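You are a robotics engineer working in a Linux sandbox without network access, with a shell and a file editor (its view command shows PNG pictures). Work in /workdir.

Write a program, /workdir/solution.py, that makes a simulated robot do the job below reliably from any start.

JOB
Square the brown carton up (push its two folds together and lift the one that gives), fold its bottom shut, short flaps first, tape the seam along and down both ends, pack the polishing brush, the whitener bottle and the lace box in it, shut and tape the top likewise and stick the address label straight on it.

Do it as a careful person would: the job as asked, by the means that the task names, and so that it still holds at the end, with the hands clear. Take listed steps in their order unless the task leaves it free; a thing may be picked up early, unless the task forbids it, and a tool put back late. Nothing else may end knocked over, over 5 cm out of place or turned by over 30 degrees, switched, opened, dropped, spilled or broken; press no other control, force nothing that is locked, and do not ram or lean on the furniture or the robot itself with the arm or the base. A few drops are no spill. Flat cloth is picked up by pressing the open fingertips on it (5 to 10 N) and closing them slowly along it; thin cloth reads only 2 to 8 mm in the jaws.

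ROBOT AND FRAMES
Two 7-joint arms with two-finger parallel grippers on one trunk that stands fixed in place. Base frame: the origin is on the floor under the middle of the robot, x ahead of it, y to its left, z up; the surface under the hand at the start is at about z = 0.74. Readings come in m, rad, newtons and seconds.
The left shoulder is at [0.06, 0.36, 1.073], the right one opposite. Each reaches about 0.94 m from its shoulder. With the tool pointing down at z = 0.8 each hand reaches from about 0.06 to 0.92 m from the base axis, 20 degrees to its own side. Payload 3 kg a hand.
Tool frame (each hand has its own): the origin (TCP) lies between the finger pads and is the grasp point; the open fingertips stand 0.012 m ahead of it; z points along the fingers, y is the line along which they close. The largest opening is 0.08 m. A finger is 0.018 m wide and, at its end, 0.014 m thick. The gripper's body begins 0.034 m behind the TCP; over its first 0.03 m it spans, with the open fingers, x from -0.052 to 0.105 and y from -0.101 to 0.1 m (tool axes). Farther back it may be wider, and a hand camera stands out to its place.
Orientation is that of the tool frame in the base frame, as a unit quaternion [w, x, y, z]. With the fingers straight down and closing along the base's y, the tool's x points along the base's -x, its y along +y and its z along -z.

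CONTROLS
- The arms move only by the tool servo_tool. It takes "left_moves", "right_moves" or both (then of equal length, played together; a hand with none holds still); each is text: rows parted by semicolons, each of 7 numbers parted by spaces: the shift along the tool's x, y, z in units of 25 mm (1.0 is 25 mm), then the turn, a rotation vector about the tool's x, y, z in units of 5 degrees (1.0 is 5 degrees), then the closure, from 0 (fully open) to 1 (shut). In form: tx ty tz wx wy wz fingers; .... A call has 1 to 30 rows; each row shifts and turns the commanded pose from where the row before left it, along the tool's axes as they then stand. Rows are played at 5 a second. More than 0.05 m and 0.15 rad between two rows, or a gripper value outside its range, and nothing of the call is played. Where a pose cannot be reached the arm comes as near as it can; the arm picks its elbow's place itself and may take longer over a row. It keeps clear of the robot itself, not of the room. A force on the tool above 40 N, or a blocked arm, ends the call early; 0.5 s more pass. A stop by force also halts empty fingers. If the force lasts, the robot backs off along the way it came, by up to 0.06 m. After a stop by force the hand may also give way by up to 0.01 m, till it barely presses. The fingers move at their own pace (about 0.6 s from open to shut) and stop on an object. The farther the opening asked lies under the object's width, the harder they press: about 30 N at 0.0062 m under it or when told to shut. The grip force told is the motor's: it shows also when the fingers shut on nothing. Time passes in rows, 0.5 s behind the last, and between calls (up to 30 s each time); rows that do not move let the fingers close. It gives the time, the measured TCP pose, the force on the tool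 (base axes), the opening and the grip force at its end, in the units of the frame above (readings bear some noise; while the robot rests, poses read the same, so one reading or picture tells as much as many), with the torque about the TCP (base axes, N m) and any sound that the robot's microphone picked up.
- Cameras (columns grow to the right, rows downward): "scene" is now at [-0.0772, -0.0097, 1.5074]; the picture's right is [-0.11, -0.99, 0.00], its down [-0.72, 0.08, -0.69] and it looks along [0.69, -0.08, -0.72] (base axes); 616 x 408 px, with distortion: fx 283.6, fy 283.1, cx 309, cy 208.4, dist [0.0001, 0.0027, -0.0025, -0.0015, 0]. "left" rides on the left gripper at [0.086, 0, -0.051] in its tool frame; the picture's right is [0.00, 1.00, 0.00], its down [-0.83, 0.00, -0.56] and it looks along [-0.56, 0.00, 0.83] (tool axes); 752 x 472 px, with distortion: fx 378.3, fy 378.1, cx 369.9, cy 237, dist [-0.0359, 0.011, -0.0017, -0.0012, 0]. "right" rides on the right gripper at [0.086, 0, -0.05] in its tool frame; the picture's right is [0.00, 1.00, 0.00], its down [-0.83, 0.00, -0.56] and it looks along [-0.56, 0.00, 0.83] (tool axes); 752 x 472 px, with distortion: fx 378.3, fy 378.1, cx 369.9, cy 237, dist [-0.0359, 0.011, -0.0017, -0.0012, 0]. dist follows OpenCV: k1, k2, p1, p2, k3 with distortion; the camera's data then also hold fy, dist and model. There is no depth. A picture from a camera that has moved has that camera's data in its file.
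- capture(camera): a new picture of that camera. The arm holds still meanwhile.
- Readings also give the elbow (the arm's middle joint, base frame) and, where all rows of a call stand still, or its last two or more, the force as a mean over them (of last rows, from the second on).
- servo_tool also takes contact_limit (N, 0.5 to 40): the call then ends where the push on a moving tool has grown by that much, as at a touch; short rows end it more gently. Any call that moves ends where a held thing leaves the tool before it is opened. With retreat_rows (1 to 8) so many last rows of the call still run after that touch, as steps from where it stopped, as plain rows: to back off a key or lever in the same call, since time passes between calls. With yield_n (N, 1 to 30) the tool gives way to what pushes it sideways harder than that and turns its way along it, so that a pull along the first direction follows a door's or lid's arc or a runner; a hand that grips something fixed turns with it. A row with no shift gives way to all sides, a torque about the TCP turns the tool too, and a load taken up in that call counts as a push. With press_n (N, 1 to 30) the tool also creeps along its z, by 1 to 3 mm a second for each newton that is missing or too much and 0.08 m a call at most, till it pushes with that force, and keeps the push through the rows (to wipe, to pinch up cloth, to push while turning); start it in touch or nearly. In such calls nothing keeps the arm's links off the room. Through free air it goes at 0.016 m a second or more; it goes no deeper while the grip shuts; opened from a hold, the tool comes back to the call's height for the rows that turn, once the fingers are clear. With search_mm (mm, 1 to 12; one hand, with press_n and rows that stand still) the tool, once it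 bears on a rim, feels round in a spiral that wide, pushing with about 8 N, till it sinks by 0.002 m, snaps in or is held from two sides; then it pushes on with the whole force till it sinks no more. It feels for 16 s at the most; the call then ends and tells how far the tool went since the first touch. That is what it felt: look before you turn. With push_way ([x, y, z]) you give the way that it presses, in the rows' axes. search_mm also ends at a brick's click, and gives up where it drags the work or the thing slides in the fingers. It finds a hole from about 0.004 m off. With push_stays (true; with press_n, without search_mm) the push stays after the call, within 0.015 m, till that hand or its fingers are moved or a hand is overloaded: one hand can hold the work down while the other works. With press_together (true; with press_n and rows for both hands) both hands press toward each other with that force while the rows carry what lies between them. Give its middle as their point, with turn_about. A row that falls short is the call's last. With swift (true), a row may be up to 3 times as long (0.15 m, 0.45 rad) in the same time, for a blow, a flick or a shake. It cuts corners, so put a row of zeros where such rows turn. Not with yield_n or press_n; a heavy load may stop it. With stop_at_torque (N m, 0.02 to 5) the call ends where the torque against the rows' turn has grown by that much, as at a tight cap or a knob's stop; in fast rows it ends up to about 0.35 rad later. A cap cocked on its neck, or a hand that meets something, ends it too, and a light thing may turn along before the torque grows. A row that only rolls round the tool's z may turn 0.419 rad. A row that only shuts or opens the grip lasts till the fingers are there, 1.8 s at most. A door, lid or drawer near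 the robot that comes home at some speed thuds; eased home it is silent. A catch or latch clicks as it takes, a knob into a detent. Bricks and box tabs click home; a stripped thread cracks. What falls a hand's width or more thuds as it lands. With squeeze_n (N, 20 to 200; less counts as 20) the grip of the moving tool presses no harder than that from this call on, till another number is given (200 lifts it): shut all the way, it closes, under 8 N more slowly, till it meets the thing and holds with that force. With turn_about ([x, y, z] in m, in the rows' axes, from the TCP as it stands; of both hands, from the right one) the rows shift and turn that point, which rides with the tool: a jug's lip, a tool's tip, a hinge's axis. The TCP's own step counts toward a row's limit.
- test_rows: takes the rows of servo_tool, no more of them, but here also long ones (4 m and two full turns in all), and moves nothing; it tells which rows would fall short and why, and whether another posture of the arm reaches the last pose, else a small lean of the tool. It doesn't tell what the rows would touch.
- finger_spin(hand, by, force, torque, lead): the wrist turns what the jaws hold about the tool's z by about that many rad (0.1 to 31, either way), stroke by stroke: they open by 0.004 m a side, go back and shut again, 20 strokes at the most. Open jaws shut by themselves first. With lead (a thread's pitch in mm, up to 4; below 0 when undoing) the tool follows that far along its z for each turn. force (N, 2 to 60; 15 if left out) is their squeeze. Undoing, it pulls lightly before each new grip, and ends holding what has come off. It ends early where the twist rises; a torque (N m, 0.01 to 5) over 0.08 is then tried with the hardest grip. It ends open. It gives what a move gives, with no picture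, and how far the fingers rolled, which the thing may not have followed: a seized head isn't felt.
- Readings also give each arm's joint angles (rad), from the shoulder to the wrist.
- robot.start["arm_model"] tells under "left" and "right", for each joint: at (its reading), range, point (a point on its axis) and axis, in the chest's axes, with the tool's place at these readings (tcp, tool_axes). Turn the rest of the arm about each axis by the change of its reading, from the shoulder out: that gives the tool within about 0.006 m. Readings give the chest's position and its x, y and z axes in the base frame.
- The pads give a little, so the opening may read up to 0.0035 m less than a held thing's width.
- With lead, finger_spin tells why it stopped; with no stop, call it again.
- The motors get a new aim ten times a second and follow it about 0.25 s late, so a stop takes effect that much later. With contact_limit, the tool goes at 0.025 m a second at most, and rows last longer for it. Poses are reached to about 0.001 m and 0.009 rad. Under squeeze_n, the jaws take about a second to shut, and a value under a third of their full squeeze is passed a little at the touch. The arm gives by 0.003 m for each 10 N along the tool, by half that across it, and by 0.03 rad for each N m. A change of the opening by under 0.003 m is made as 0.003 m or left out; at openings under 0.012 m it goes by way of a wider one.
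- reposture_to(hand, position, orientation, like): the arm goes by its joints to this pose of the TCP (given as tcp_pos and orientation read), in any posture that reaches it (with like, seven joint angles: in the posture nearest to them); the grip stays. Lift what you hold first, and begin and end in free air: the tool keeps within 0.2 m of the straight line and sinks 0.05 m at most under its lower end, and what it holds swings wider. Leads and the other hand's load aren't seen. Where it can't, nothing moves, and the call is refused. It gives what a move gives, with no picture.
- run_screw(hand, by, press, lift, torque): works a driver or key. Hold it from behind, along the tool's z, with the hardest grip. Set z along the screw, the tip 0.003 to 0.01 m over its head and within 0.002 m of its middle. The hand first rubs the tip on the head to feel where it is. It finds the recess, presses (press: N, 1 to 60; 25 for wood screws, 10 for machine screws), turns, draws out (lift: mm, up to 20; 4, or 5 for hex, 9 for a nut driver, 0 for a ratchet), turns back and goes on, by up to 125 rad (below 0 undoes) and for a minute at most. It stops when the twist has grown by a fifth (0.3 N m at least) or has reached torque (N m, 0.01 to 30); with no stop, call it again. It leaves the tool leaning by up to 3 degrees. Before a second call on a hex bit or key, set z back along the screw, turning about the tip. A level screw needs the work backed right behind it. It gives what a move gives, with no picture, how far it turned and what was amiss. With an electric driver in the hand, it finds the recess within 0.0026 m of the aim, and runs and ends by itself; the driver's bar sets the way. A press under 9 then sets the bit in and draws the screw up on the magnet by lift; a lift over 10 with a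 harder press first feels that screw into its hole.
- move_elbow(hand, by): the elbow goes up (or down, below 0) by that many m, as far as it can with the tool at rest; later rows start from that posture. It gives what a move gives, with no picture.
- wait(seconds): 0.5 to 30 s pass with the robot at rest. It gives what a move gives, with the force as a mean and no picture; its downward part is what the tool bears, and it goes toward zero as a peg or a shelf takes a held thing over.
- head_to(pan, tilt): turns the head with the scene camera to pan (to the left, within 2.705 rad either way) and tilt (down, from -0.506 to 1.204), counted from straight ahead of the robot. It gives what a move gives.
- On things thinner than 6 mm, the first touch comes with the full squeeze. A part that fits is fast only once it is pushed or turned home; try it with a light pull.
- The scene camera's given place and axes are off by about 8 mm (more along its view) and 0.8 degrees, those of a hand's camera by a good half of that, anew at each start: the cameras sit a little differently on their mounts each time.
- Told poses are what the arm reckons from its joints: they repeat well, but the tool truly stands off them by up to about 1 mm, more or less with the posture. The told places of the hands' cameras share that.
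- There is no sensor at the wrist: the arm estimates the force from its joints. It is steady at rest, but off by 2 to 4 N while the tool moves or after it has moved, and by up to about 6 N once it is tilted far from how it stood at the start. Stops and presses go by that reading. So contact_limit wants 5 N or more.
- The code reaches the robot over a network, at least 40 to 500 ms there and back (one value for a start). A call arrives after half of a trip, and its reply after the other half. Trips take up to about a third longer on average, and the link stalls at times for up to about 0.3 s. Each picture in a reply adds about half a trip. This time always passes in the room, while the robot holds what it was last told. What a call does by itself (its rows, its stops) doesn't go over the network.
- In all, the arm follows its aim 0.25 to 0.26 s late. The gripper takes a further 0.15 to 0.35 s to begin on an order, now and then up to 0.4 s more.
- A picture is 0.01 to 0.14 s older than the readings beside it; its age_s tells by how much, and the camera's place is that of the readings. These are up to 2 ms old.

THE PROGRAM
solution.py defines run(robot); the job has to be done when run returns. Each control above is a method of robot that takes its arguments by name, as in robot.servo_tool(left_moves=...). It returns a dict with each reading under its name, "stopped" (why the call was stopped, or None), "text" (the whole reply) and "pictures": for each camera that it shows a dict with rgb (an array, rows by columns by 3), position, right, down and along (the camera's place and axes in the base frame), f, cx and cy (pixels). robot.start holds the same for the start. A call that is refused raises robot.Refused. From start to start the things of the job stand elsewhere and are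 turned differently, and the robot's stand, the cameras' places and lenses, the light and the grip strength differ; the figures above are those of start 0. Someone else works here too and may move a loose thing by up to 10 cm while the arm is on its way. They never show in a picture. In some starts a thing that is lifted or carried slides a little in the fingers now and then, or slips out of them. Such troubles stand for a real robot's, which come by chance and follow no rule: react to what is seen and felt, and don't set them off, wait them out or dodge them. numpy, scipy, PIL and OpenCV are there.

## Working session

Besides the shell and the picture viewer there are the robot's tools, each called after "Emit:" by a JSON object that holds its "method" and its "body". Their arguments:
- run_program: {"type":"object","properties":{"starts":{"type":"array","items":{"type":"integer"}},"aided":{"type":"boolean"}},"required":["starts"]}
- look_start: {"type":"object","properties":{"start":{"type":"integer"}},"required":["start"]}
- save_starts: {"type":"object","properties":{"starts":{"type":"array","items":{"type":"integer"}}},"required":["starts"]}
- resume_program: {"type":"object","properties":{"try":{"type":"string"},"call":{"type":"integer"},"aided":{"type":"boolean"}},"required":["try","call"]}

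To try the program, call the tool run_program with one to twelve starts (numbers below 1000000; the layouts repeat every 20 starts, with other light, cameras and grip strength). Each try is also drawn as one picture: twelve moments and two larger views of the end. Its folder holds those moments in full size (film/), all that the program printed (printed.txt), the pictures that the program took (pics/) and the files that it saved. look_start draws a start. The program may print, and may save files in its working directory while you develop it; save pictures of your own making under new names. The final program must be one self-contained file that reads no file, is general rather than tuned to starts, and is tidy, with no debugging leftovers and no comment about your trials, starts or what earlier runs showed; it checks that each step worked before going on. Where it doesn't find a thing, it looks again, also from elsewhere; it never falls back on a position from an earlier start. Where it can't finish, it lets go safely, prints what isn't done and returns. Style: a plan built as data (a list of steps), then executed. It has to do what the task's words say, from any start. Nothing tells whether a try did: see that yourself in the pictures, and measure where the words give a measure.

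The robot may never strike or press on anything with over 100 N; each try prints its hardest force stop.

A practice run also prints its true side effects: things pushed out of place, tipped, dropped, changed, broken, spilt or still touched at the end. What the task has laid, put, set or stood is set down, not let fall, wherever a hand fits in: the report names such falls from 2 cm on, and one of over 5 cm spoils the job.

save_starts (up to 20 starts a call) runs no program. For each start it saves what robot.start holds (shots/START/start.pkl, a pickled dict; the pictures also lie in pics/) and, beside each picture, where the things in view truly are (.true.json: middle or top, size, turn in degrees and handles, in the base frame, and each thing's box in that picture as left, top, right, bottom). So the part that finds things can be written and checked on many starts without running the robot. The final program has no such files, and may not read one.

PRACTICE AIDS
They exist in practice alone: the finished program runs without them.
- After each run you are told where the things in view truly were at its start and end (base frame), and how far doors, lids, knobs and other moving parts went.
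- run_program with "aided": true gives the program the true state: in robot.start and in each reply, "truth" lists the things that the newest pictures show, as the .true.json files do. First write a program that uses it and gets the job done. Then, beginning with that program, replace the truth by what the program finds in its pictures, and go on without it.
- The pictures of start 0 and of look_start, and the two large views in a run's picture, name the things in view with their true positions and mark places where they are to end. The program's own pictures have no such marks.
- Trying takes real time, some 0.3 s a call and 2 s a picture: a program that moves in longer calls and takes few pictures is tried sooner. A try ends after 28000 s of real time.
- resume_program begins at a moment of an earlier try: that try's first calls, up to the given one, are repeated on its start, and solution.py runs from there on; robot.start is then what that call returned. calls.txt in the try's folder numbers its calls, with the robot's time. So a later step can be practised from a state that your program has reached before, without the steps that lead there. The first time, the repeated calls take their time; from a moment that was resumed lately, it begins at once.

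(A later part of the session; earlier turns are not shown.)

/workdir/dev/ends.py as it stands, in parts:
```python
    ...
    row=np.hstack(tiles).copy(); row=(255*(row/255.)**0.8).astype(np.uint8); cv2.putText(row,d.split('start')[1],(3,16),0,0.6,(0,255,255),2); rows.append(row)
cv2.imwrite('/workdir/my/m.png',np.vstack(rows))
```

```bash
cd /workdir && grep -n "alight" parts/*.py; python3 - <<'E'
for d,a,b in (('runs/095_start179',480,1100),):
    calls=open(d+'/calls.txt').read().splitlines()
    print(' | '.join(' '.join(l.split()[:2]+l.split()[3:]).replace('servo_tool','s').replace('reposture_to','r').replace('capture','CAP').replace('test_rows','t') for l in calls if a<float(l.split()[1])<b))
E
ls runs/095_start179/pics | grep png | tr '\n' ' '; ls runs/095_start179/film; cat parts/70_steps.py parts/71_handle.py | sed -n 1,5p >/dev/null; grep -n "def carry" -A32 parts/7*.py | head -70
```

```text
parts/40_hands.py:114:    def alight(self, poses):
parts/71_handle.py:56:    hands.alight({hand: hold._replace(gap=0)})
parts/72_square.py:100:        hands.alight({h: poses[1] for h, poses in tracks.items()})
parts/72_square.py:113:    hands.alight({h: poses[1] for h, poses in tracks.items()})
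186 482.7 r | 187 485.9 r | 188 488.0 r | 189 489.7 r | 190 492.3 r | 191 494.1 r | 192 494.5 CAP | 193 517.7 r | 194 520.3 r | 195 523.1 r | 196 525.2 r | 197 525.6 t | 198 528.4 s | 199 528.8 CAP | 200 533.7 s | 201 536.2 s | 202 538.0 s | 203 539.8 s | 204 541.1 s | 205 543.0 r | 206 545.6 r | 207 547.8 r | 208 550.4 r | 209 553.7 r | 210 554.1 CAP | 211 582.4 r | 212 585.6 r | 213 587.9 r | 214 590.0 r | 215 592.1 r | 216 592.6 t | 217 594.5 s | 218 595.0 CAP | 219 600.2 s | 220 602.7 s | 221 604.5 s | 222 606.1 s | 223 607.5 s | 224 609.8 r | 225 613.3 r | 226 615.2 r | 227 617.8 r | 228 619.7 r | 229 620.1 CAP | 230 624.4 r | 231 626.9 r | 232 628.5 r | 233 629.0 t | 234 630.9 s | 235 631.3 CAP | 236 633.0 CAP | 237 635.4 s | 238 638.7 s | 239 641.8 s | 240 644.3 s | 241 646.3 r | 242 648.9 r | 243 651.1 r | 244 651.5 t | 245 651.9 CAP | 246 654.5 s | 247 657.1 r | 248 660.1 r | 249 662.5 r | 250 662.8 t | 251 664.2 s | 252 668.0 s | 253 670.4 s | 254 672.2 s | 255 673.7 s | 256 675.0 s | 257 676.3 s | 258 677.6 s | 259 678.9 s | 260 680.2 s | 261 681.5 s | 262 682.9 s | 263 684.2 s | 264 685.5 s | 265 686.8 s | 266 688.2 s | 267 689.5 s | 268 690.9 s | 269 692.2 s | 270 693.5 s | 271 694.9 s | 272 696.2 s | 273 700.9 s | 274 702.6 s | 275 704.4 s | 276 706.1 s | 277 707.9 s | 278 709.6 s | 279 711.3 s | 280 714.6 s | 281 717.3 s | 282 719.7 r | 283 722.8 r | 284 729.1 s | 285 732.1 s | 286 735.2 r | 287 738.3 r | 288 738.8 t | 289 741.0 s | 290 743.3 s | 291 749.5 s | 292 751.0 s | 293 752.5 s | 294 753.9 s | 295 755.3 s | 296 756.6 s | 297 757.9 s | 298 762.4 s | 299 765.6 s | 300 767.3 s | 301 769.2 r | 302 772.0 r | 303 775.1 r | 304 778.2 r | 305 778.6 t | 306 780.5 s | 307 782.0 s | 308 784.4 s | 309 786.7 s | 310 788.6 s | 311 790.5 r | 312 793.1 r | 313 794.5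 r | 314 794.9 CAP | 315 798.9 r | 316 801.7 r | 317 802.2 CAP | 318 805.4 r | 319 808.3 r | 320 809.7 r | 321 812.7 r | 322 815.7 r | 323 816.1 CAP | 324 825.7 r | 325 830.1 r | 326 833.4 r | 327 836.0 r | 328 838.5 r | 329 840.5 r | 330 841.0 t | 331 843.1 s | 332 843.5 CAP | 333 846.5 s | 334 849.0 s | 335 852.1 s | 336 859.0 s | 337 860.4 s | 338 862.9 s | 339 865.2 s | 340 867.1 s | 341 869.4 s | 342 871.3 r | 343 874.4 r | 344 877.1 r | 345 880.3 r | 346 882.8 r | 347 883.2 CAP | 348 908.1 r | 349 911.5 r | 350 913.4 r | 351 913.8 t | 352 916.1 s | 353 916.6 CAP | 354 921.1 s | 355 923.8 s | 356 927.9 s | 357 930.2 s | 358 931.6 s | 359 935.8 r | 360 937.0 r | 361 937.4 CAP | 362 967.2 r | 363 970.2 r | 364 971.3 r | 365 971.7 t | 366 974.4 s | 367 974.8 CAP | 368 975.8 CAP | 369 977.8 s | 370 981.2 s | 371 984.5 s | 372 987.1 s | 373 989.4 r | 374 992.2 r | 375 995.1 r | 376 997.2 r | 377 998.3 r | 378 998.7 t | 379 1000.2 s | 380 1000.7 CAP | 381 1008.0 s | 382 1011.1 s | 383 1013.1 s | 384 1020.1 s | 385 1021.6 s | 386 1023.5 wait | 387 1025.5 r | 388 1029.0 r | 389 1032.5 r | 390 1033.7 r | 391 1034.1 t | 392 1036.0 s | 393 1037.5 s | 394 1039.8 s | 395 1042.0 s | 396 1043.9 s | 397 1046.9 r | 398 1049.9 r | 399 1051.0 r | 400 1051.5 CAP | 401 1070.9 r | 402 1073.4 r | 403 1074.5 r | 404 1074.9 t | 405 1077.8 s | 406 1078.3 CAP | 407 1082.8 s | 408 1085.9 s | 409 1087.8 s | 410 1089.9 s | 411 1092.0 s | 412 1096.1 r | 413 1097.2 r | 414 1097.7 CAP
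000_left.png 000_right.png 000_scene.png 005_scene.png 010_left.png 013_left.png 015_left.png 029_right.png 032_right.png 034_right.png 042_scene.png 048_scene.png 058_scene.png 068_scene.png 081_scene.png 089_scene.png 106_scene.png 111_scene.png 121_scene.png 129_scene.png 140_scene.png 148_scene.png 158_scene.png 166_scene.png 178_scene.png 185_scene.png 196_scene.png 207_scene.png 221_scene.png 229_scene.png 240_scene.png 249_scene.png 260_scene.png 266_scene.png 267_right.png 276_scene.png 348_scene.png 351_left.png 357_right.png 367_scene.png 382_scene.png 388_scene.png 396_scene.png 402_scene.png 403_right.png 415_scene.png 435_scene.png 441_scene.png 449_scene.png 455_scene.png 456_right.png 466_scene.png 485_scene.png 491_scene.png 492_right.png 505_scene.png 527_scene.png 532_scene.png 541_scene.png 546_scene.png 547_left.png 557_scene.png 566_scene.png 572_scene.png 588_scene.png 593_scene.png 594_right.png 609_scene.png 619_scene.png 624_scene.png 625_right.png 635_scene.png 643_scene.png 650_scene.png 660_scene.png 667_scene.png 677_scene.png 687_scene.png 697_scene.png 704_scene.png 705_right.png 715_scene.png 776_scene.png 779_left.png 785_right.png 790_scene.png 805_scene.png 817_scene.png 818_scene.png 819_scene.png 820_scene.png 825_scene.png 840_scene.png 841_scene.png 00_0s.png
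01_159s.png
02_554s.png
03_883s.png
04_1253s.png
05_1452s.png
06_1628s.png
07_1778s.png
08_1940s.png
09_2044s.png
10_2054s.png
11_2105s.png
parts/72_square.py:147:def carry(bench, rated, goal, hold_at=None):
parts/72_square.py-148-    """Takes hold of the standing carton and draws it along the chosen ways."""
parts/72_square.py-149-    hands = bench.hands
parts/72_square.py-150-    tracks = bench.begin(rated)
parts/72_square.py-151-    bench.expect(goal, *(glide(bench.carton, goal, 4)[:-1] if goal.taped else
parts/72_square.py-152-                         (goal._replace(shear=goal.shear + more) for more in (-24, -16, -8, 8, 16))))
parts/72_square.py-153-    if hands.play(tracks, 1, 2, step=0.005, contact_limit=20):
parts/72_square.py-154-        raise Trouble("a hand came down on the carton")
parts/72_square.py-155-    hands.play(tracks, 2, 3, step=0.005, hold=4)
parts/72_square.py-156-    check_pinch(hands, tracks)
parts/72_square.py-157-    if hold_at:
parts/72_square.py-158-        hands.play(tracks, 3, 3 + hold_at, step=0.015, swing=0.1, hold=5)
parts/72_square.py-159-    hands.play(tracks, 3 + (hold_at or 0), -2, step=0.015, swing=0.1, hold=2)
parts/72_square.py-160-    hands.play(tracks, -2, -1, hold=3)
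parts/72_square.py-161-    hands.play(tracks, -1)
parts/72_square.py-162-    return bench.locate()
parts/72_square.py-163-
parts/72_square.py-164-
parts/72_square.py-165-def places_near(bench, carton, reach, yaws):
parts/72_square.py-166-    """Free places for the standing carton, the nearest first."""
parts/72_square.py-167-    steps = np.arange(-reach, reach + 0.001, 0.025)
parts/72_square.py-168-    places = [carton._replace(x=carton.x + x, y=carton.y + y, yaw=carton.yaw + yaw) for x in steps for y in steps for yaw in yaws]
parts/72_square.py-169-    places.sort(key=lambda c: math.dist(c[1:3], carton[1:3]) + 0.001 * abs(c.yaw - carton.yaw))
parts/72_square.py-170-    return (c for c in places if c.overhang(bench.edge) < -0.012 and c.room(bench.blocks()) > 0.02)
parts/72_square.py-171-
parts/72_square.py-172-
parts/72_square.py-173-def draw_nearer(bench):
parts/72_square.py-174-    """Where only one hand reaches the carton, that one draws it to where both do. Tells whether it did."""
parts/72_square.py-175-    carton = bench.carton
parts/72_square.py-176-
parts/72_square.py-177-    def plan(place, each):
parts/72_square.py-178-        path = [carton, *glide(carton, place, 3)]
parts/72_square.py-179-        if min(c.room(bench.blocks()) for c in path[1:]) < 0.012:
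--
parts/74_shut.py:83:def carrying_plan(bench, carton, place, each):
parts/74_shut.py-84-    """The carton is drawn by its short flaps while they stand, by one alone once it cannot shear, else by two corners."""
parts/74_shut.py-85-    steps = 2 + round(math.dist(carton[1:3], place[1:3]) / 0.06 + abs(place.yaw - carton.yaw) / 20)
parts/74_shut.py-86-    path = [carton, *glide(carton, place, steps)]
parts/74_shut.py-87-    if min(c.room(bench.blocks()) for c in path[1:]) < 0.012:
parts/74_shut.py-88-        return 0, None
parts/74_shut.py-89-    if max(carton.flaps) > 15:
parts/74_shut.py-90-        return bench.choose(for_both(caging_ways, path), each=each)
parts/74_shut.py-91-    ways = for_both(pinching_ways, path)
parts/74_shut.py-92-    if carton.stance == UPRIGHT:
parts/74_shut.py-93-        return bench.choose_either(ways["left"], bulk=[carton.body()], each=each)
parts/74_shut.py-94-    return bench.choose(ways, bulk=[carton.body()], each=each)
parts/74_shut.py-95-
parts/74_shut.py-96-
parts/74_shut.py:97:def carrying_stops(bench, place, each):
parts/74_shut.py-98-    """The merit and the stops for bringing the carton to a place, with a new hold half way where one does not last."""
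parts/74_shut.py-99-    carton, midway = bench.carton, glide(bench.carton, place, 2)[0]
parts/74_shut.py-100-    direct = carrying_plan(bench, carton, place, each)[0]
parts/74_shut.py-101-    if direct > 0.3:
parts/74_shut.py-102-        return direct, [place]
parts/74_shut.py-103-    halves = 0.3 * min(carrying_plan(bench, *leg, each)[0] for leg in ((carton, midway), (midway, place)))
parts/74_shut.py-104-    return (halves, [midway, place]) if halves > direct else (direct, [place])
parts/74_shut.py-105-
parts/74_shut.py-106-
parts/74_shut.py-107-def make_room(merit_of, wanted, bench):
parts/74_shut.py-108-    """Brings the standing carton to where the arms can do the coming work on it."""
parts/74_shut.py-109-    def rate(each, place, to_beat):
parts/74_shut.py-110-        merit = merit_of(bench, place, to_beat, each)
parts/74_shut.py-111-        return min(merit, 2 * carrying_stops(bench, place, each // 5)[0]) if merit > to_beat else 0
parts/74_shut.py-112-
parts/74_shut.py-113-    for attempt, enough in enumerate((wanted, min(wanted, 0.3), 0.2, 0.1, 0.1)):
parts/74_shut.py-114-        here = merit_of(bench, bench.carton, 0, THOROUGH)
parts/74_shut.py-115-        if here > enough:
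parts/74_shut.py-116-            return
parts/74_shut.py-117-        merit, place = best_of(work_places(bench), partial(rate, min(20 + 20 * attempt, THOROUGH)))
parts/74_shut.py-118-        if merit > 1.2 * here:
```

View /workdir/runs/095_start179/film.png

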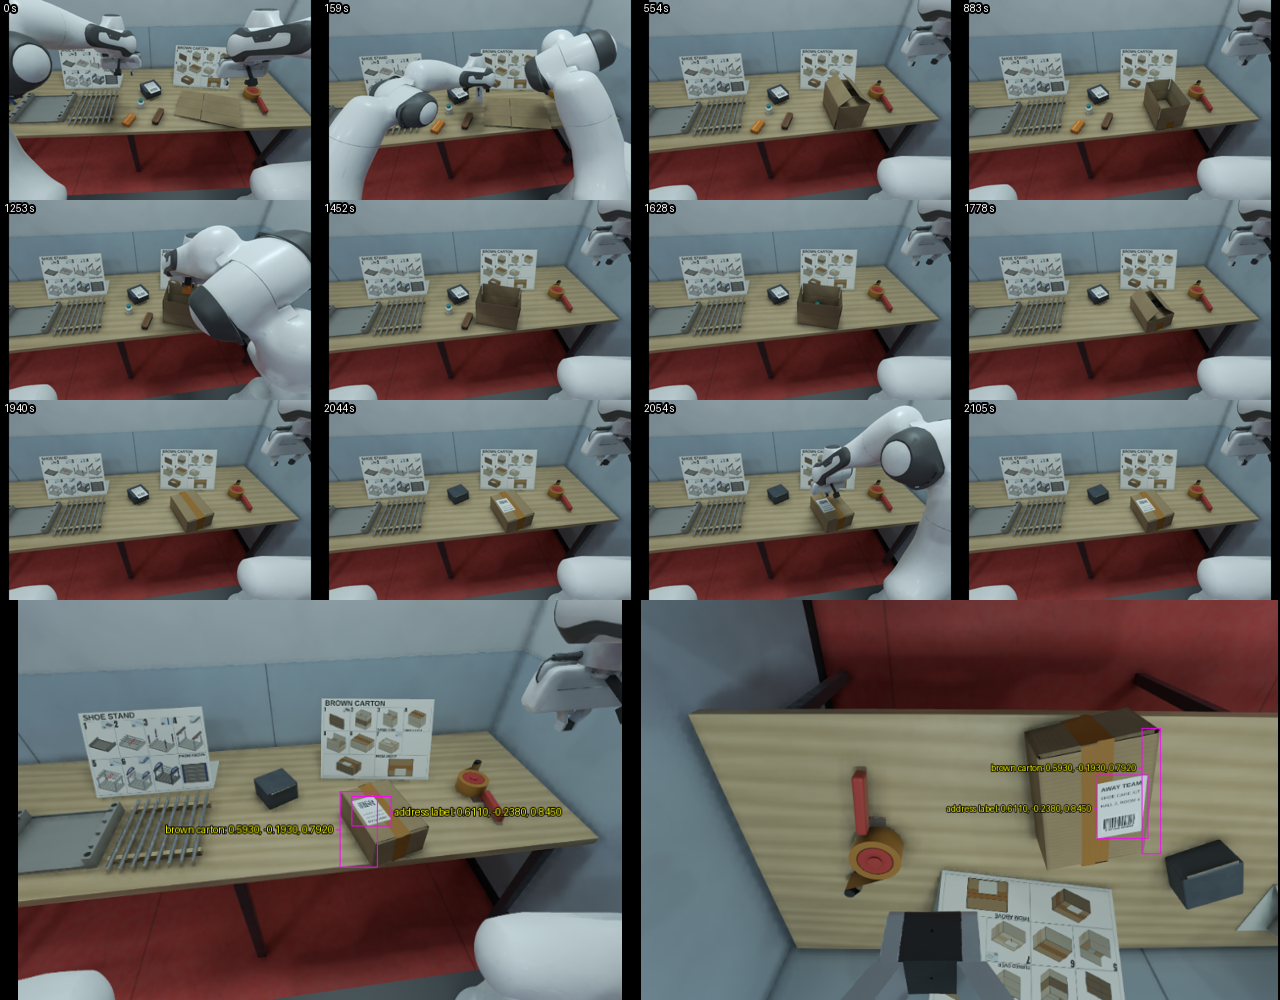

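```bash
cd /workdir; python3 - <<'E'
import cv2,numpy as np,json
d='runs/095_start179/'
names=['pics/449_scene','pics/456_right','pics/466_scene','pics/485_scene','pics/505_scene','film/04_1253s','pics/527_scene','pics/557_scene','pics/566_scene']
T=[]
for n in names:
    im=cv2.imread(d+n+'.png')
    if 'right' not in n: im=im[70:320,200:560] if im.shape[1]==616 else im
    im=cv2.resize(im,(470,327),interpolation=cv2.INTER_CUBIC)
    im=(255*(im/255.)**0.8).astype(np.uint8)
    cv2.putText(im,n,(3,16),0,0.6,(0,255,255),2); T.append(im)
cv2.imwrite('my/m.png',np.vstack([np.hstack(T[i:i+3]) for i in range(0,9,3)]))
E
grep -n "def stowing_ways" -A40 parts/50_ways.py
```

```text
332:def stowing_ways(carton, name):
333-    """The hand barely fits the carton, so first one side of it and then the other passes the flaps' edges.
334-
335-    The things end close together in the middle, where the short flaps do not sweep.
336-    """
337-    end, side, line = STOWAGE[name]
338-    poses = []
339-    for along, across, height, pitch, roll in line:
340-        R = turn(-end * carton.across, roll) @ tool_axes(leaning(side * carton.across, pitch), -side * carton.across)
341-        poses.append(Pose(carton.at(end * along, side * across, TABLE + height - RIM[UPRIGHT]), R, 0.0))
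342-    return [Way(poses + [shifted(poses[-1], up * Z, GRIPS[name][0].width + 0.016) for up in (0.04, 0.19)])]
343-
344-
345-# ---------------------------------------------------------------- ways to label it
346-
347-LABEL_LENGTH, LABEL_TAB, LABEL_ACROSS = 0.114, 0.03, -0.041
348-LABEL_LOAD = (np.array([(x, 0, z) for x in (-0.02, 0.02) for z in (0.04, 0.09)]), np.full(4, 0.025))
349-
350-
351-def by_the_tab(root, ahead, pitch, camera, gap):
352-    """The pose in which the fingers have the label's tab between them, with the tab's root at a point."""
353-    return placed(root, tool_axes(leaning(-ahead, 90 - pitch), camera * cross(Z, ahead)), (TIP + 0.016) * Z, gap)
354-
355-
356-def peeling_ways(pose, camera):
357-    """The fingers take the tab that overhangs the feeder and draw it up and forward."""
358-    ahead = heading(pose[2])
359-    root = posed(vec(LABEL_TAB - LABEL_LENGTH / 2, 0, TABLE + 0.075), pose)
360-    line = [(-0.04, 0.08, 0.04), (-0.035, -0.006, 0.04), (0, -0.006, 0.04), (0.004, 0.004, 0.02), (0.004, 0.004, 0),
361-            (0.036, 0.073, 0), (0.036, 0.16, 0)]
362-    return [Way([by_the_tab(root + far * ahead + up * Z, ahead, 42, camera, gap) for far, up, gap in line])]
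363-
364-
365-def laying_ways(carton, camera):
366-    """The hanging label's far end goes down first and the rest bends after it; then the fingers slide off the tab."""
367-    ways = []
368-    for way in (1, -1):
369-        ahead, end = way * carton.along, carton.at(way * LABEL_LENGTH / 2, LABEL_ACROSS, CARD + 0.002)
370-        line = [(40, 49, 0.06), (40, 49, 0.002), (43, 40, 0), (47, 30, 0), (52, 20, 0), *3 * [(58, 11, 0)]]
371-        poses = [by_the_tab(end + up * Z - (LABEL_LENGTH - LABEL_TAB) * leaning(-ahead, 90 - slope), ahead, pitch, camera, 0.0)
372-                 for pitch, slope, up in line]
```

View /workdir/my/m.png

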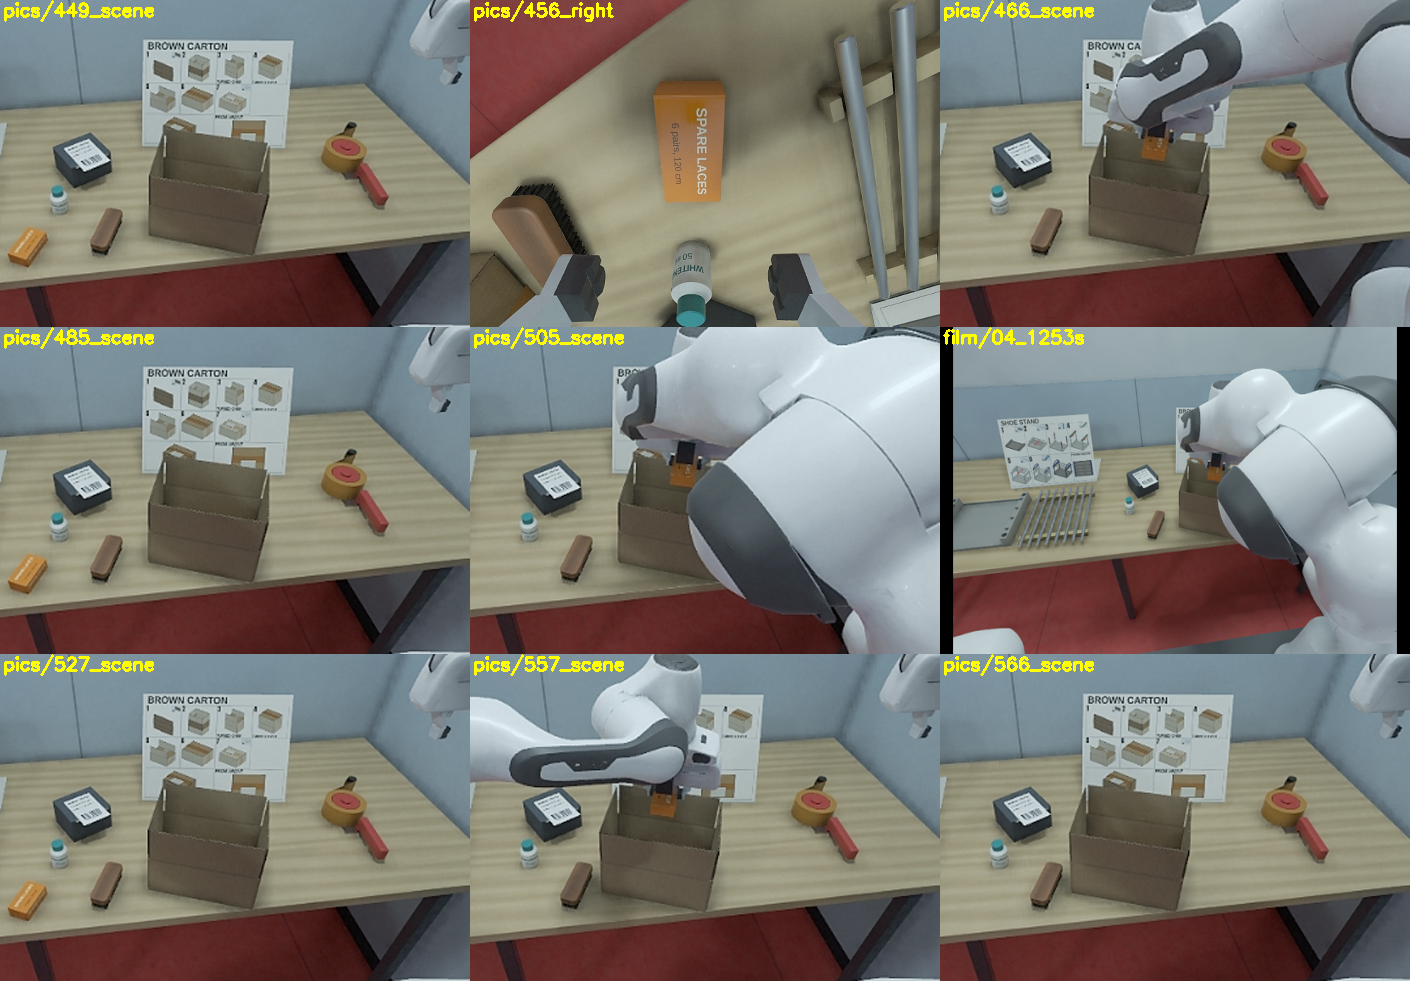

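```bash
cd /workdir && cat dev/dry.py && cat parts/30_planner.py && cat dev/sub.py && nproc
```

```text
# dry.py layouts... : the whole plan with kinematics only
exec(open('/workdir/dev/lib.py').read())
import os,io,contextlib
class Refused(Exception): pass
def dry(s,first=1,last=13,b=None):
    b=b or scene(s); H=b.hands; b.robot.Refused=Refused; b.robot.log=open(os.devnull,'w'); out=[]
    Q={h:H.parkings(h)[0] for h in HANDS}
    def fk(h): _,_,p,R=b.planner.arms[h].forward(Q[h][None]); return Pose(p[0],R[0],H.aim[h].gap)
    H.pose=fk; H.posture=lambda h:Q[h]; H.wait=lambda t:None; H.force=lambda h:np.zeros(3)
    for h in HANDS: H.aim[h]=fk(h)._replace(gap=OPEN)
    def gap(h):
        if H.aim[h].gap>0: return H.aim[h].gap
        if h in b.held: return 0.0003 if b.held[h][0]==LABEL else b.held[h][1].width
        p=H.aim[h].p
        for n,t in b.things.items():
            if n==LABEL:
                if math.dist(p[:2],t[:2])<0.06 and p[2]<1.01 and abs(H.aim[h].R[2,2])<0.8: return 0.0003
            elif math.dist(p[:2],t[:2])<(0.06 if n==GUN else 0.02) and p[2]<0.82: return GRIPS[n][0].width
        return 0.003
    H.gap=gap
    def follow(tracks,step=0.04,swing=0.13,hold=0,**o):
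        for goals in zip(*tracks.values()):
            legs={h:(H.aim[h],g,Rotation.from_matrix(H.aim[h].R.T@g.R).as_rotvec()) for h,g in zip(tracks,goals)}
            n=max(math.ceil(max(np.linalg.norm(g.p-a.p)/0.03,np.linalg.norm(w)/0.13,0.5)) for a,g,w in legs.values())
            for k in np.arange(1,n+1)/n:
                H.trail.append(dict(H.aim))
                for h,(a,g,w) in legs.items():
                    P=Pose(a.p+(g.p-a.p)*k,a.R@Rotation.from_rotvec(w*k).as_matrix(),g.gap)
                    q,miss=b.planner.arms[h].solve(Q[h][None],P.p[None],P.R[None],4)
                    if miss[0]>0.003: H.fail({h:Q[h]},h+' out of reach')
                    Q[h]=q[0]; H.aim[h]=P
                room=min(H.rooms(h,Q[h][None],Q[OTHER[h]],[]).min() for h in HANDS)
                if room<-0.015: H.fail({h:Q[h] for h in tracks},'meets the robot %.3f'%room)
        return False
    def swing(h,end,pose=None,halvings=1): Q[h]=end; H.aim[h]=(pose or fk(h))._replace(gap=H.aim[h].gap); return True
    H.follow=follow; H.swing=swing; H.feel_down=lambda h,pose,a,bl:(follow({h:[pose]}),0.006*(abs(pose.R[2,2])<0.8))[1]
    def locate(): H.park(b.everything()); b.maybe=[b.carton]; return b.carton
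    b.locate=locate; b.recheck=lambda:None; b.view=lambda c='scene':None
    b.sight=lambda v,n,near=None,seen=0:Sighting(b.things[n].copy(),None,None,None,1,1)
    tu=b.take_up
    def take_up(rated,busy=None): out.append('%.1f'%rated[0]); return tu(rated,busy)
    b.take_up=take_up
    g=globals()
    def check_tape(bench):
        for way in (1,-1): bench.take_up(bench.choose_either(inspecting_ways(bench.carton,way),bulk=[bench.carton.block()]))
        return True
    def press_down(bench,choice):
        H.grip({'left':choice.way.poses[0].gap}); hover,*down=bench.take_up((choice.merit,{'left':choice}),busy='right')['left']; H.move('left',*down); return hover
    g.setdefault('_slide_free',slide_aside); H.rehearse=lambda t:None; H.torque=lambda h:np.zeros(3); H.squeeze=lambda h:22
    def slide(bench,rated):
        P=next(iter(rated[1].values())).way.poses; g['_slide_free'](bench,rated); name=min((n for n in GOODS if n in b.things),key=lambda n:math.dist(b.things[n][:2],P[1].p[:2]))
        b.things[name]=b.things[name]+(P[2].p-P[1].p)*(1,1,0); out.append('slid')
    g.update(tape_is_whole=check_tape,press_down=press_down,slide_aside=slide,label_on_top=lambda bench:vec(*bench.locate().at(0,-0.041,0)[:2],bench.carton.yaw))
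    t00=time.process_time(); ok=True
    for k,(text,acts) in list(enumerate(PLAN))[first:last]:
        def wrapd(act):
            def f(b):
                c=b.carton; t0=time.process_time(); act(b); name=getattr(act,'__name__',None) or act.func.__name__
                if name in('make_room','slide_clear','true_up') and c is not b.carton: out.append('@(%.2f %.2f %.0f)'%(b.carton.x,b.carton.y,wrap(b.carton.yaw,180)))
                if time.process_time()-t0>15: out.append('%ds'%(time.process_time()-t0))
            return f
        out.append('|%d'%k); buf=io.StringIO()
        with contextlib.redirect_stdout(buf): ok=carry_out(b,text,[wrapd(a) for a in acts])
        if buf.getvalue(): out.append(str([l.split(': ',1)[-1][:44] for l in buf.getvalue().strip().split('\n')][:3]))
        if not ok: break
        pickle.dump(plain({a:v for a,v in vars(b).items() if a in('mounts','table','fixed','carton','maybe','things','held','homes')}),open(f'/workdir/my/dry{s}_{k+1}.pkl','wb'))
    # the weakest merit of each step only
    line=[];low=None
    for w in out:
        if w[0].isdigit() and w[-1]!='s': low=min(low or 9,float(w))
        else:
            if w[0]=='|' and low is not None: line.append('%.1f'%low); low=None
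            line.append(w)
    print(s,'OK' if ok else 'FAIL','%ds'%(time.process_time()-t00),' '.join(line).replace('| ','|'),low,flush=True)
def dried(s,k):
    b=scene(s); vars(b).update(unplain(pickle.load(open(f'/workdir/my/dry{s}_{k}.pkl','rb')))); return b
if __name__=='__main__':
    for s in sys.argv[1:]:
        s,k,e=(s+'::').split(':')[:3]
        dry(int(s),int(k or 1),int(e or 13),b=dried(int(s),int(k)) if k and k!='1' else None)

# ---------------------------------------------------------------- choosing postures

Way = namedtuple("Way", "poses side cost note", defaults=(0, 0.0, None))
Choice = namedtuple("Choice", "way postures balls merit")
THOROUGH = 60


def merit(slack, room):
    """1 and more is comfortable, below 0 is impossible."""
    slack, room = (slack - 0.04) / 0.2, room / 0.02
    return np.minimum(np.minimum(slack, room), 1) + 0.1 * np.clip(slack, 0, 3) + 0.05 * np.clip(room, 0, 3)


class Planner:
    """Picks, among several ways to do a step, the one that leaves the arms most room."""

    def __init__(self, start):
        chest = np.array(start["chest position"])
        self.arms = {h: Arm(start["arm_model"][h], chest) for h in HANDS}
        self.random = np.random.default_rng(0)
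        self.shunned = {h: [] for h in HANDS}

    def seeds(self, hand, targets, each):
        arm = self.arms[hand]
        n = len(targets) * each
        q = self.random.uniform([0, -0.6, -1.5, 1.2, -2.2, 0.4, arm.low[6] + 0.5],
                                [0, 0.9, 1.5, 2.6, 2.2, 2.2, arm.high[6] - 0.5], (n, 7))
        offset = np.repeat(targets, each, 0) - arm.point[0]
        q[:, 0] = arm.axis[0, 2] * np.arctan2(offset[:, 1], offset[:, 0]) - 0.7 * q[:, 2]
        return np.clip(q, arm.low, arm.high)

    def rate(self, hand, ways, blocks, bulk=(), load=NO_LOAD, each=12, close=()):
        """Follows all ways from several postures, best first.

        Nothing may touch the blocks, only fingers and load the bulk, and only the hand what is close.
        """
        arm = self.arms[hand]
        p = np.array([[pose.p for pose in way.poses] for way in ways])
        R = np.array([[pose.R for pose in way.poses] for way in ways])
        centres, radii = hand_balls(p, R, [[pose.gap for pose in way.poses] for way in ways], load)
        body = slice(FINGER_BALLS, len(HAND_RADII))
        hand_room = np.minimum(2 * clearance(centres, radii, [TRUNK, *blocks]),
                               3 * clearance(centres[..., body, :], radii[body], [FLOOR, *bulk]) + 0.012).min(1)
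        index = np.flatnonzero(hand_room > 0)
        if not len(index):
            return []
        middle = p.shape[1] // 2
        q = self.seeds(hand, p[index, middle], each)
        index = np.repeat(index, each)
        q, miss = arm.solve(q, p[index, middle], R[index, middle], 14, ease=0.15)
        track = q[:, None]
        for k in (*range(middle - 1, -1, -1), *range(1, p.shape[1]), None):
            good = (miss < 0.003) & (arm.slack(q) > 0.04)
            index, track = index[good], track[good]
            if not len(index):
                return []
            if k is not None:
                q, miss = arm.solve(track[:, -1], p[index, k], R[index, k], 3)
                miss += np.abs(q - track[:, -1]).max(1) > 1.0
                track = np.concatenate([track, q[:, None]], 1)
        track = track[:, middle:]
        room = arm.room(track, (centres[index], radii), [FLOOR, *blocks, *bulk, *close]).min(1)
        worth = merit(np.minimum(arm.slack(track), 4 * arm.agility(track)).min(1), np.minimum(room, hand_room[index]))
        worth -= np.array([way.cost for way in ways])[index] * (worth > 0) * np.minimum(worth, 1)
        worth *= 1 - 0.04 * np.abs(track[:, 0, :3]).sum(1)
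        for posture in self.shunned[hand]:
            worth *= np.where(np.abs(track - posture).max(2).min(1) < 0.3, 0.4, 1)
        links, link_radii = arm.balls(track)
        return [Choice(ways[index[i]], track[i],
                       (np.concatenate([links[i], centres[index[i]]], 1), np.concatenate([link_radii, radii])),
                       worth[i]) for i in np.argsort(-worth) if worth[i] > 0]

    def connect(self, hand, begin, end, free):
        """A chain of postures from begin to end whose legs are free, from two trees that grow towards each other, or None."""
        trees = [[[begin]], [[end]]]
        for tried in range(50):
            own, other = trees[::1 - 2 * (tried % 2)]
            tips, far_tips = (np.array([branch[-1] for branch in tree]) for tree in (own, other))
            aims = begin + (end - begin) * self.random.uniform(0, 1, (40, 1)) + self.random.normal(0, 0.3 + 0.02 * tried, (40, 7))
            roots = np.linalg.norm(aims[:, None] - tips, axis=2).argmin(1)
            steps = aims - tips[roots]
            new = tips[roots] + steps * self.random.uniform(0.2, 0.9, (40, 1)) / np.linalg.norm(steps, axis=1, keepdims=True)
            good = (self.arms[hand].slack(new) > 0.12) & free(tips[roots], new, 8)
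            own += [own[root] + [q] for root, q in zip(roots[good], new[good])]
            facing = np.linalg.norm(new[good, None] - far_tips, axis=2).argmin(1)
            for k in np.flatnonzero(free(new[good], far_tips[facing])):
                chain = own[len(tips) + k] + other[facing[k]][::-1]
                return chain[::1 - 2 * (tried % 2)]
        return None

    @staticmethod
    def pair(lefts, rights):
        """The best two choices, one for each hand, that belong together and keep clear of each other."""
        best, best_merit = None, 0
        for keep, side in itertools.product((14, 70), {choice.way.side for choice in lefts}):
            L, R = (varied([c for c in choices if c.way.side == side], keep) for choices in (lefts, rights))
            if not L or not R or keep > 14 and (best_merit > 0.5 or max(len(L), len(R)) <= 14):
                continue
            right_balls = np.array([c.balls[0] for c in R])
            for left in L:
                if left.merit <= best_merit:
                    break
                room = between(*left.balls, right_balls, R[0].balls[1]).min(1)
                own = np.array([c.merit for c in R])
                worth = np.minimum(np.minimum(own, left.merit), room / 0.02) + 0.01 * (own + left.merit) * (room > 0)
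                if worth.max() > best_merit:
                    best, best_merit = {"left": left, "right": R[worth.argmax()]}, worth.max()
        return best_merit, best


def beside(choices, centres, radii):
    """The merit and the best of the choices, given another arm that may be at any of some places (n x m x 3)."""
    best = (0, None)
    for choice in choices:
        if choice.merit <= best[0]:
            break
        room = between(choice.balls[0][:, None], choice.balls[1], centres, radii).min()
        best = max(best, (min(choice.merit, room / 0.02), choice), key=lambda rated: rated[0])
    return best


def varied(choices, keep):
    """The best few choices, leaving out those that repeat a way in nearly the same posture."""
    kept = []
    for choice in choices:
        if all(c.way is not choice.way or np.abs(c.postures[0] - choice.postures[0]).max() > 0.45 for c in kept):
            kept.append(choice)
            if len(kept) == keep:
                break
    return kept

import os; os.chdir('/workdir')
def sub(p,a,b,n=1):
    import glob
    p=glob.glob('parts/%s*'%p)[0] if '/' not in p else p
    s=open(p).read(); assert a in s,(p,a); assert n==0 or s.count(a)==n,(p,s.count(a),a); open(p,'w').write(s.replace(a,b))
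def between(p,a,b,new):
    import glob
    p=glob.glob('parts/%s*'%p)[0]; s=open(p).read(); i=s.index(a); j=s.index(b,i) if b else len(s); open(p,'w').write(s[:i]+new+s[j:])
2
```

```bash
cd /workdir && cat dev/lib.py | head -60; ls my/dry*_5.pkl | tr '\n' ' '; cat parts/20_arm.py | sed -n 1,200p
```

```text
import pickle,json,glob,sys,time
exec(''.join(open(f).read() for f in sorted(glob.glob('/workdir/parts/[0-8]*.py'))))
np.set_printoptions(precision=3,suppress=True,linewidth=220)
_r=open('/workdir/dev/run.py').read()
exec(_r[_r.index('def cs('):_r.index('def save(')])
def truth(s):
    T={}
    for f in glob.glob(f'/workdir/shots/{s%20}/pics/*.true.json'):
        for t in json.load(open(f))['things']: T[t['name'].replace('red ','')]=t
    return T
def loadview(f,mounts=None):
    p,m,b=pickle.load(open(f,'rb')); p['rgb']=cv2.imdecode(p['rgb'],1)
    cam='scene' if p['rgb'].shape[1]<700 else ('left' if np.linalg.norm(b[0][8:8+40]-p['position'],axis=1).min()<0.03 else 'right')
    v=View(p,mounts[cam] if mounts else m,b); v.name=cam
    K=np.array([[p['f'],0,p['cx']],[0,p['fy'],p['cy']],[0,0,1]]); v.rgb=cv2.undistort(p['rgb'],K,np.array(p['dist']))
    return v
def state(run,k): return unplain(eval(open(glob.glob(f'/workdir/runs/{run}*/state%02d.txt'%k)[0]).read())['bench'])
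def up(v,z): return cv2.resize(v.rgb,None,fx=z,fy=z,interpolation=cv2.INTER_CUBIC)
def px(q,z): return ((q+.5)*z-.5).round().astype(np.int32)
def draw(v,im,c,z,col=(0,255,0)):
    for q in v.project(edge_pieces(v,c)[0](c)): cv2.line(im,tuple(px(q[0],z)),tuple(px(q[-1],z)),col)
def sheet(ims,cols):
    h=max(i.shape[0] for i in ims); w=max(i.shape[1] for i in ims); W=np.zeros((h*((len(ims)+cols-1)//cols),w*cols,3),np.uint8)
    for k,i in enumerate(ims): W[h*(k//cols):h*(k//cols)+i.shape[0],w*(k%cols):w*(k%cols)+i.shape[1]]=i
    cv2.imwrite('/workdir/my/m.png',W[...,::-1])
class Fake:
    def __init__(s,d): s.start=d
def scene(s):
    b=Bench(Fake(pickle.load(open(f'/workdir/shots/{s}/start.pkl','rb')))); vars(b).update(unplain(pickle.load(open('/workdir/my/scenes.pkl','rb'))[s])); return b
import re
def runinfo(run,k):
    """bench at state k, list of (time, view file, truth carton line), joints by time"""
    s=int(run.split('start')[1]); b=scene(s%20); st=eval(open(f'/workdir/runs/{run}/state%02d.txt'%k).read()); vars(b).update(unplain(st['bench']))
    b.planner.arms={h:Arm(st['model'][h],np.array([0,0,1.073])) for h in HANDS}
    L=open(f'/workdir/runs/{run}/log.txt').read().split('\n'); caps=[l for i,l in enumerate(L) if re.match(r'[\d.]+ capture',l) and not L[i-1].startswith('FAILED')]
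    J={float(l.split()[1]):eval(l.split(' ',2)[2]) for l in open(f'/workdir/runs/{run}/joints.txt') if 'None' not in l}
    return b,[(float(l.split()[0]),f,l) for f,l in zip(sorted(glob.glob(f'/workdir/runs/{run}/view*.pkl'))[::-1],caps[::-1])][::-1],J
def true_carton(l,like):
    m=re.search(r"\} \[(.*?)\] (\S+)/90",l)
    if not m: return None
    t=np.array(eval(m[1])); ty=float(m[2]); c=min((t[:2]+s*heading(ty+90)[:2]*0.0868 for s in(1,-1)),key=lambda c:math.dist(c,like[1:3]))
    return like._replace(stance=UPRIGHT if t[2]<0.83 else BOTTOM_UP,x=c[0],y=c[1],yaw=like.yaw+wrap(ty-like.yaw,180))
my/dry0_5.pkl my/dry10_5.pkl my/dry11_5.pkl my/dry12_5.pkl my/dry13_5.pkl my/dry14_5.pkl my/dry15_5.pkl my/dry16_5.pkl my/dry17_5.pkl my/dry18_5.pkl my/dry19_5.pkl my/dry1_5.pkl my/dry2_5.pkl my/dry3_5.pkl my/dry4_5.pkl my/dry5_5.pkl my/dry6_5.pkl my/dry7_5.pkl my/dry8_5.pkl my/dry9_5.pkl 
# ---------------------------------------------------------------- the arms

def _hand_balls():
    fingers = [((0, s * y, z), r) for s in (-1, 1)
               for y, z, r in ((0.007, 0.004, 0.009), (0.011, -0.009, 0.010), (0.017, -0.023, 0.012))]
    body = [((0, y, -0.055), 0.022) for y in np.linspace(-0.08, 0.08, 7)]
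    body += [((0, y, -0.08), 0.028) for y in np.linspace(-0.075, 0.075, 5)]
    body += [((-0.037, 0, -0.062), 0.021), ((0.093, 0, -0.06), 0.02), ((0.06, 0, -0.075), 0.012)]
    body += [((0, y, -0.12), 0.028) for y in (-0.06, 0.06)]
    body += [((0, 0, z), 0.048) for z in (-0.125, -0.165, -0.205, -0.24)]
    centres = np.array([c for c, _ in fingers + body], float)
    spread = np.zeros_like(centres)
    spread[:len(fingers), 1] = np.sign(centres[:len(fingers), 1]) / 2
    return centres, spread, np.array([r for _, r in fingers + body])


HAND_CENTRES, HAND_SPREAD, HAND_RADII = _hand_balls()
FINGER_BALLS = 6
NO_LOAD = (np.zeros((0, 3)), np.zeros(0))
TRUNK = Block(vec(-0.14, 0, 1.0), np.eye(3), vec(0.14, 0.11, 0.6))
FLOOR = upright_block((0.8, 0), 0, 1.2, 3, 0, TABLE)


def hand_balls(p, R, gap, load=NO_LOAD):
    """Balls that cover the hand and what it carries, for arrays of poses."""
    own = np.concatenate([HAND_CENTRES, load[0]])
    spread = np.concatenate([HAND_SPREAD, 0 * load[0]])
    own = own + np.asarray(gap)[..., None, None] * spread
    return p[..., None, :] + own @ R.swapaxes(-1, -2), np.concatenate([HAND_RADII, load[1]])


class Arm:
    """Kinematics and a ball model of one arm, for many postures at once."""

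    def __init__(self, model, chest):
        self.at = np.array(model["at"])
        self.low, self.high = np.array(model["range"]).T
        self.axis = np.array([unit(a) for a in model["axis"]])
        self.point = np.array(model["point"]) + chest
        self.tcp = np.array(model["tcp"]) + chest
        self.tool = Rotation.from_matrix(np.array(model["tool_axes"]).T).as_matrix()
        self.cross = np.array([np.cross(np.eye(3), a) for a in self.axis])
        self.inward = -np.sign(self.point[0, 1])
        column = self.point[0] - np.outer([0.0, 0.1, 0.2, 0.3], Z)
        self.bases = np.vstack([column, column * (1, -1, 1)]), np.tile((0.085, 0.072, 0.072, 0.09), 2)

    def forward(self, q):
        """Joint points, joint axes, TCP and tool axes of postures (n x 7)."""
        d = (q - self.at)[..., None, None]
        turns = np.eye(3) + np.sin(d) * self.cross + (1 - np.cos(d)) * (self.cross @ self.cross)
        R, t = np.broadcast_to(np.eye(3), (len(q), 3, 3)), np.zeros((len(q), 3))
        points, axes = np.empty((2, len(q), 7, 3))
        for i in range(7):
            points[:, i], axes[:, i] = R @ self.point[i] + t, R @ self.axis[i]
            R = R @ turns[:, i]
            t = points[:, i] - R @ self.point[i]
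        return points, axes, R @ self.tcp + t, R @ self.tool

    def jacobian(self, q):
        """How each joint shifts and turns the tool, and the tool's pose."""
        points, axes, tcp, tool = self.forward(q)
        return np.concatenate([np.cross(axes, tcp[:, None] - points), 0.3 * axes], 2), tcp, tool

    def agility(self, q):
        """How far postures are from one in which the tool cannot move in some direction."""
        J = self.jacobian(q.reshape(-1, 7))[0]
        return np.sqrt(np.abs(np.linalg.eigvalsh(J.swapaxes(1, 2) @ J)[:, 0])).reshape(q.shape[:-1])

    def solve(self, q, p, R, steps, ease=0.0):
        """Postures that reach the poses from q as the arm would, and their misses; ease draws them from the joints' ends."""
        def least_step(J, free):
            rest = error - np.einsum("nij,ni->nj", J, free)
            step = (J @ np.linalg.solve(J.swapaxes(1, 2) @ J + 2e-4 * np.eye(6), rest[..., None]))[..., 0] + free
            return step / np.maximum(1, np.abs(step).max(1, keepdims=True) / 0.6)

        for k in range(steps + 1):
            J, tcp, tool = self.jacobian(q)
            error = np.hstack([p - tcp, 0.3 * Rotation.from_matrix(R @ tool.swapaxes(1, 2)).as_rotvec()])
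            if k == steps:
                return q, np.linalg.norm(error, axis=1)
            u = (2 * q - self.low - self.high) / (self.high - self.low)
            step = least_step(J, -ease * (k < steps - 3) * (0.1 * u + 3 * u ** 7))
            if not ease and k < steps - 2:
                step = least_step(self.jacobian(q + step / 2)[0], 0 * q)
            q = np.clip(q + step, self.low, self.high)

    def slack(self, q):
        """How far a posture is from the nearest end of a joint, a stretched elbow counting as one."""
        return np.minimum(np.minimum(q - self.low, self.high - q).min(-1), 0.6 * (q[..., 3] - 0.55))

    def balls(self, q):
        """Balls that cover shoulder (2), upper arm (5), forearm (5) and wrist (2)."""
        P, A, _, _ = self.forward(q.reshape(-1, 7))
        along = A[:, 4] * np.sign(np.sum(A[:, 4] * (P[:, 4] - P[:, 3]), 1))[:, None]
        out = [(P[:, 1] + k * A[:, 1], 0.075) for k in (-0.07, 0.07)]
        out += [(P[:, 1] + k * (P[:, 2] - P[:, 1]), 0.064) for k in (0.3, 0.55, 0.8)]
        out += [(P[:, 3] + k * A[:, 3], 0.064) for k in (-0.05, 0.05)]
        out += [(P[:, 4] - k * along, 0.06) for k in (0.3, 0.23)]
        out += [(P[:, 4] - k * along + 0.075 * self.inward * A[:, 5], 0.04) for k in (0.16, 0.1, 0.05)]
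        out += [(P[:, 4] + k * self.inward * A[:, 5], 0.055) for k in (0.0, 0.07)]
        centres = np.stack([c for c, _ in out], 1)
        return centres.reshape(q.shape[:-1] + (len(out), 3)), np.array([r for _, r in out])

    def room(self, q, hand, blocks):
        """The arm's clearance from the blocks, from the trunk, from both arms' bases, from itself and from its hand."""
        centres, radii = self.balls(q)
        return np.minimum.reduce([
            clearance(centres, radii, [TRUNK, *blocks]),
            between(centres[..., 7:, :], radii[7:], *self.bases),
            between(centres[..., 9:, :], radii[9:], centres[..., :2, :], radii[:2]),
            between(*hand, *self.bases),
            between(*hand, centres[..., :11, :], radii[:11] - 0.01 * (np.arange(11) > 1))])
```

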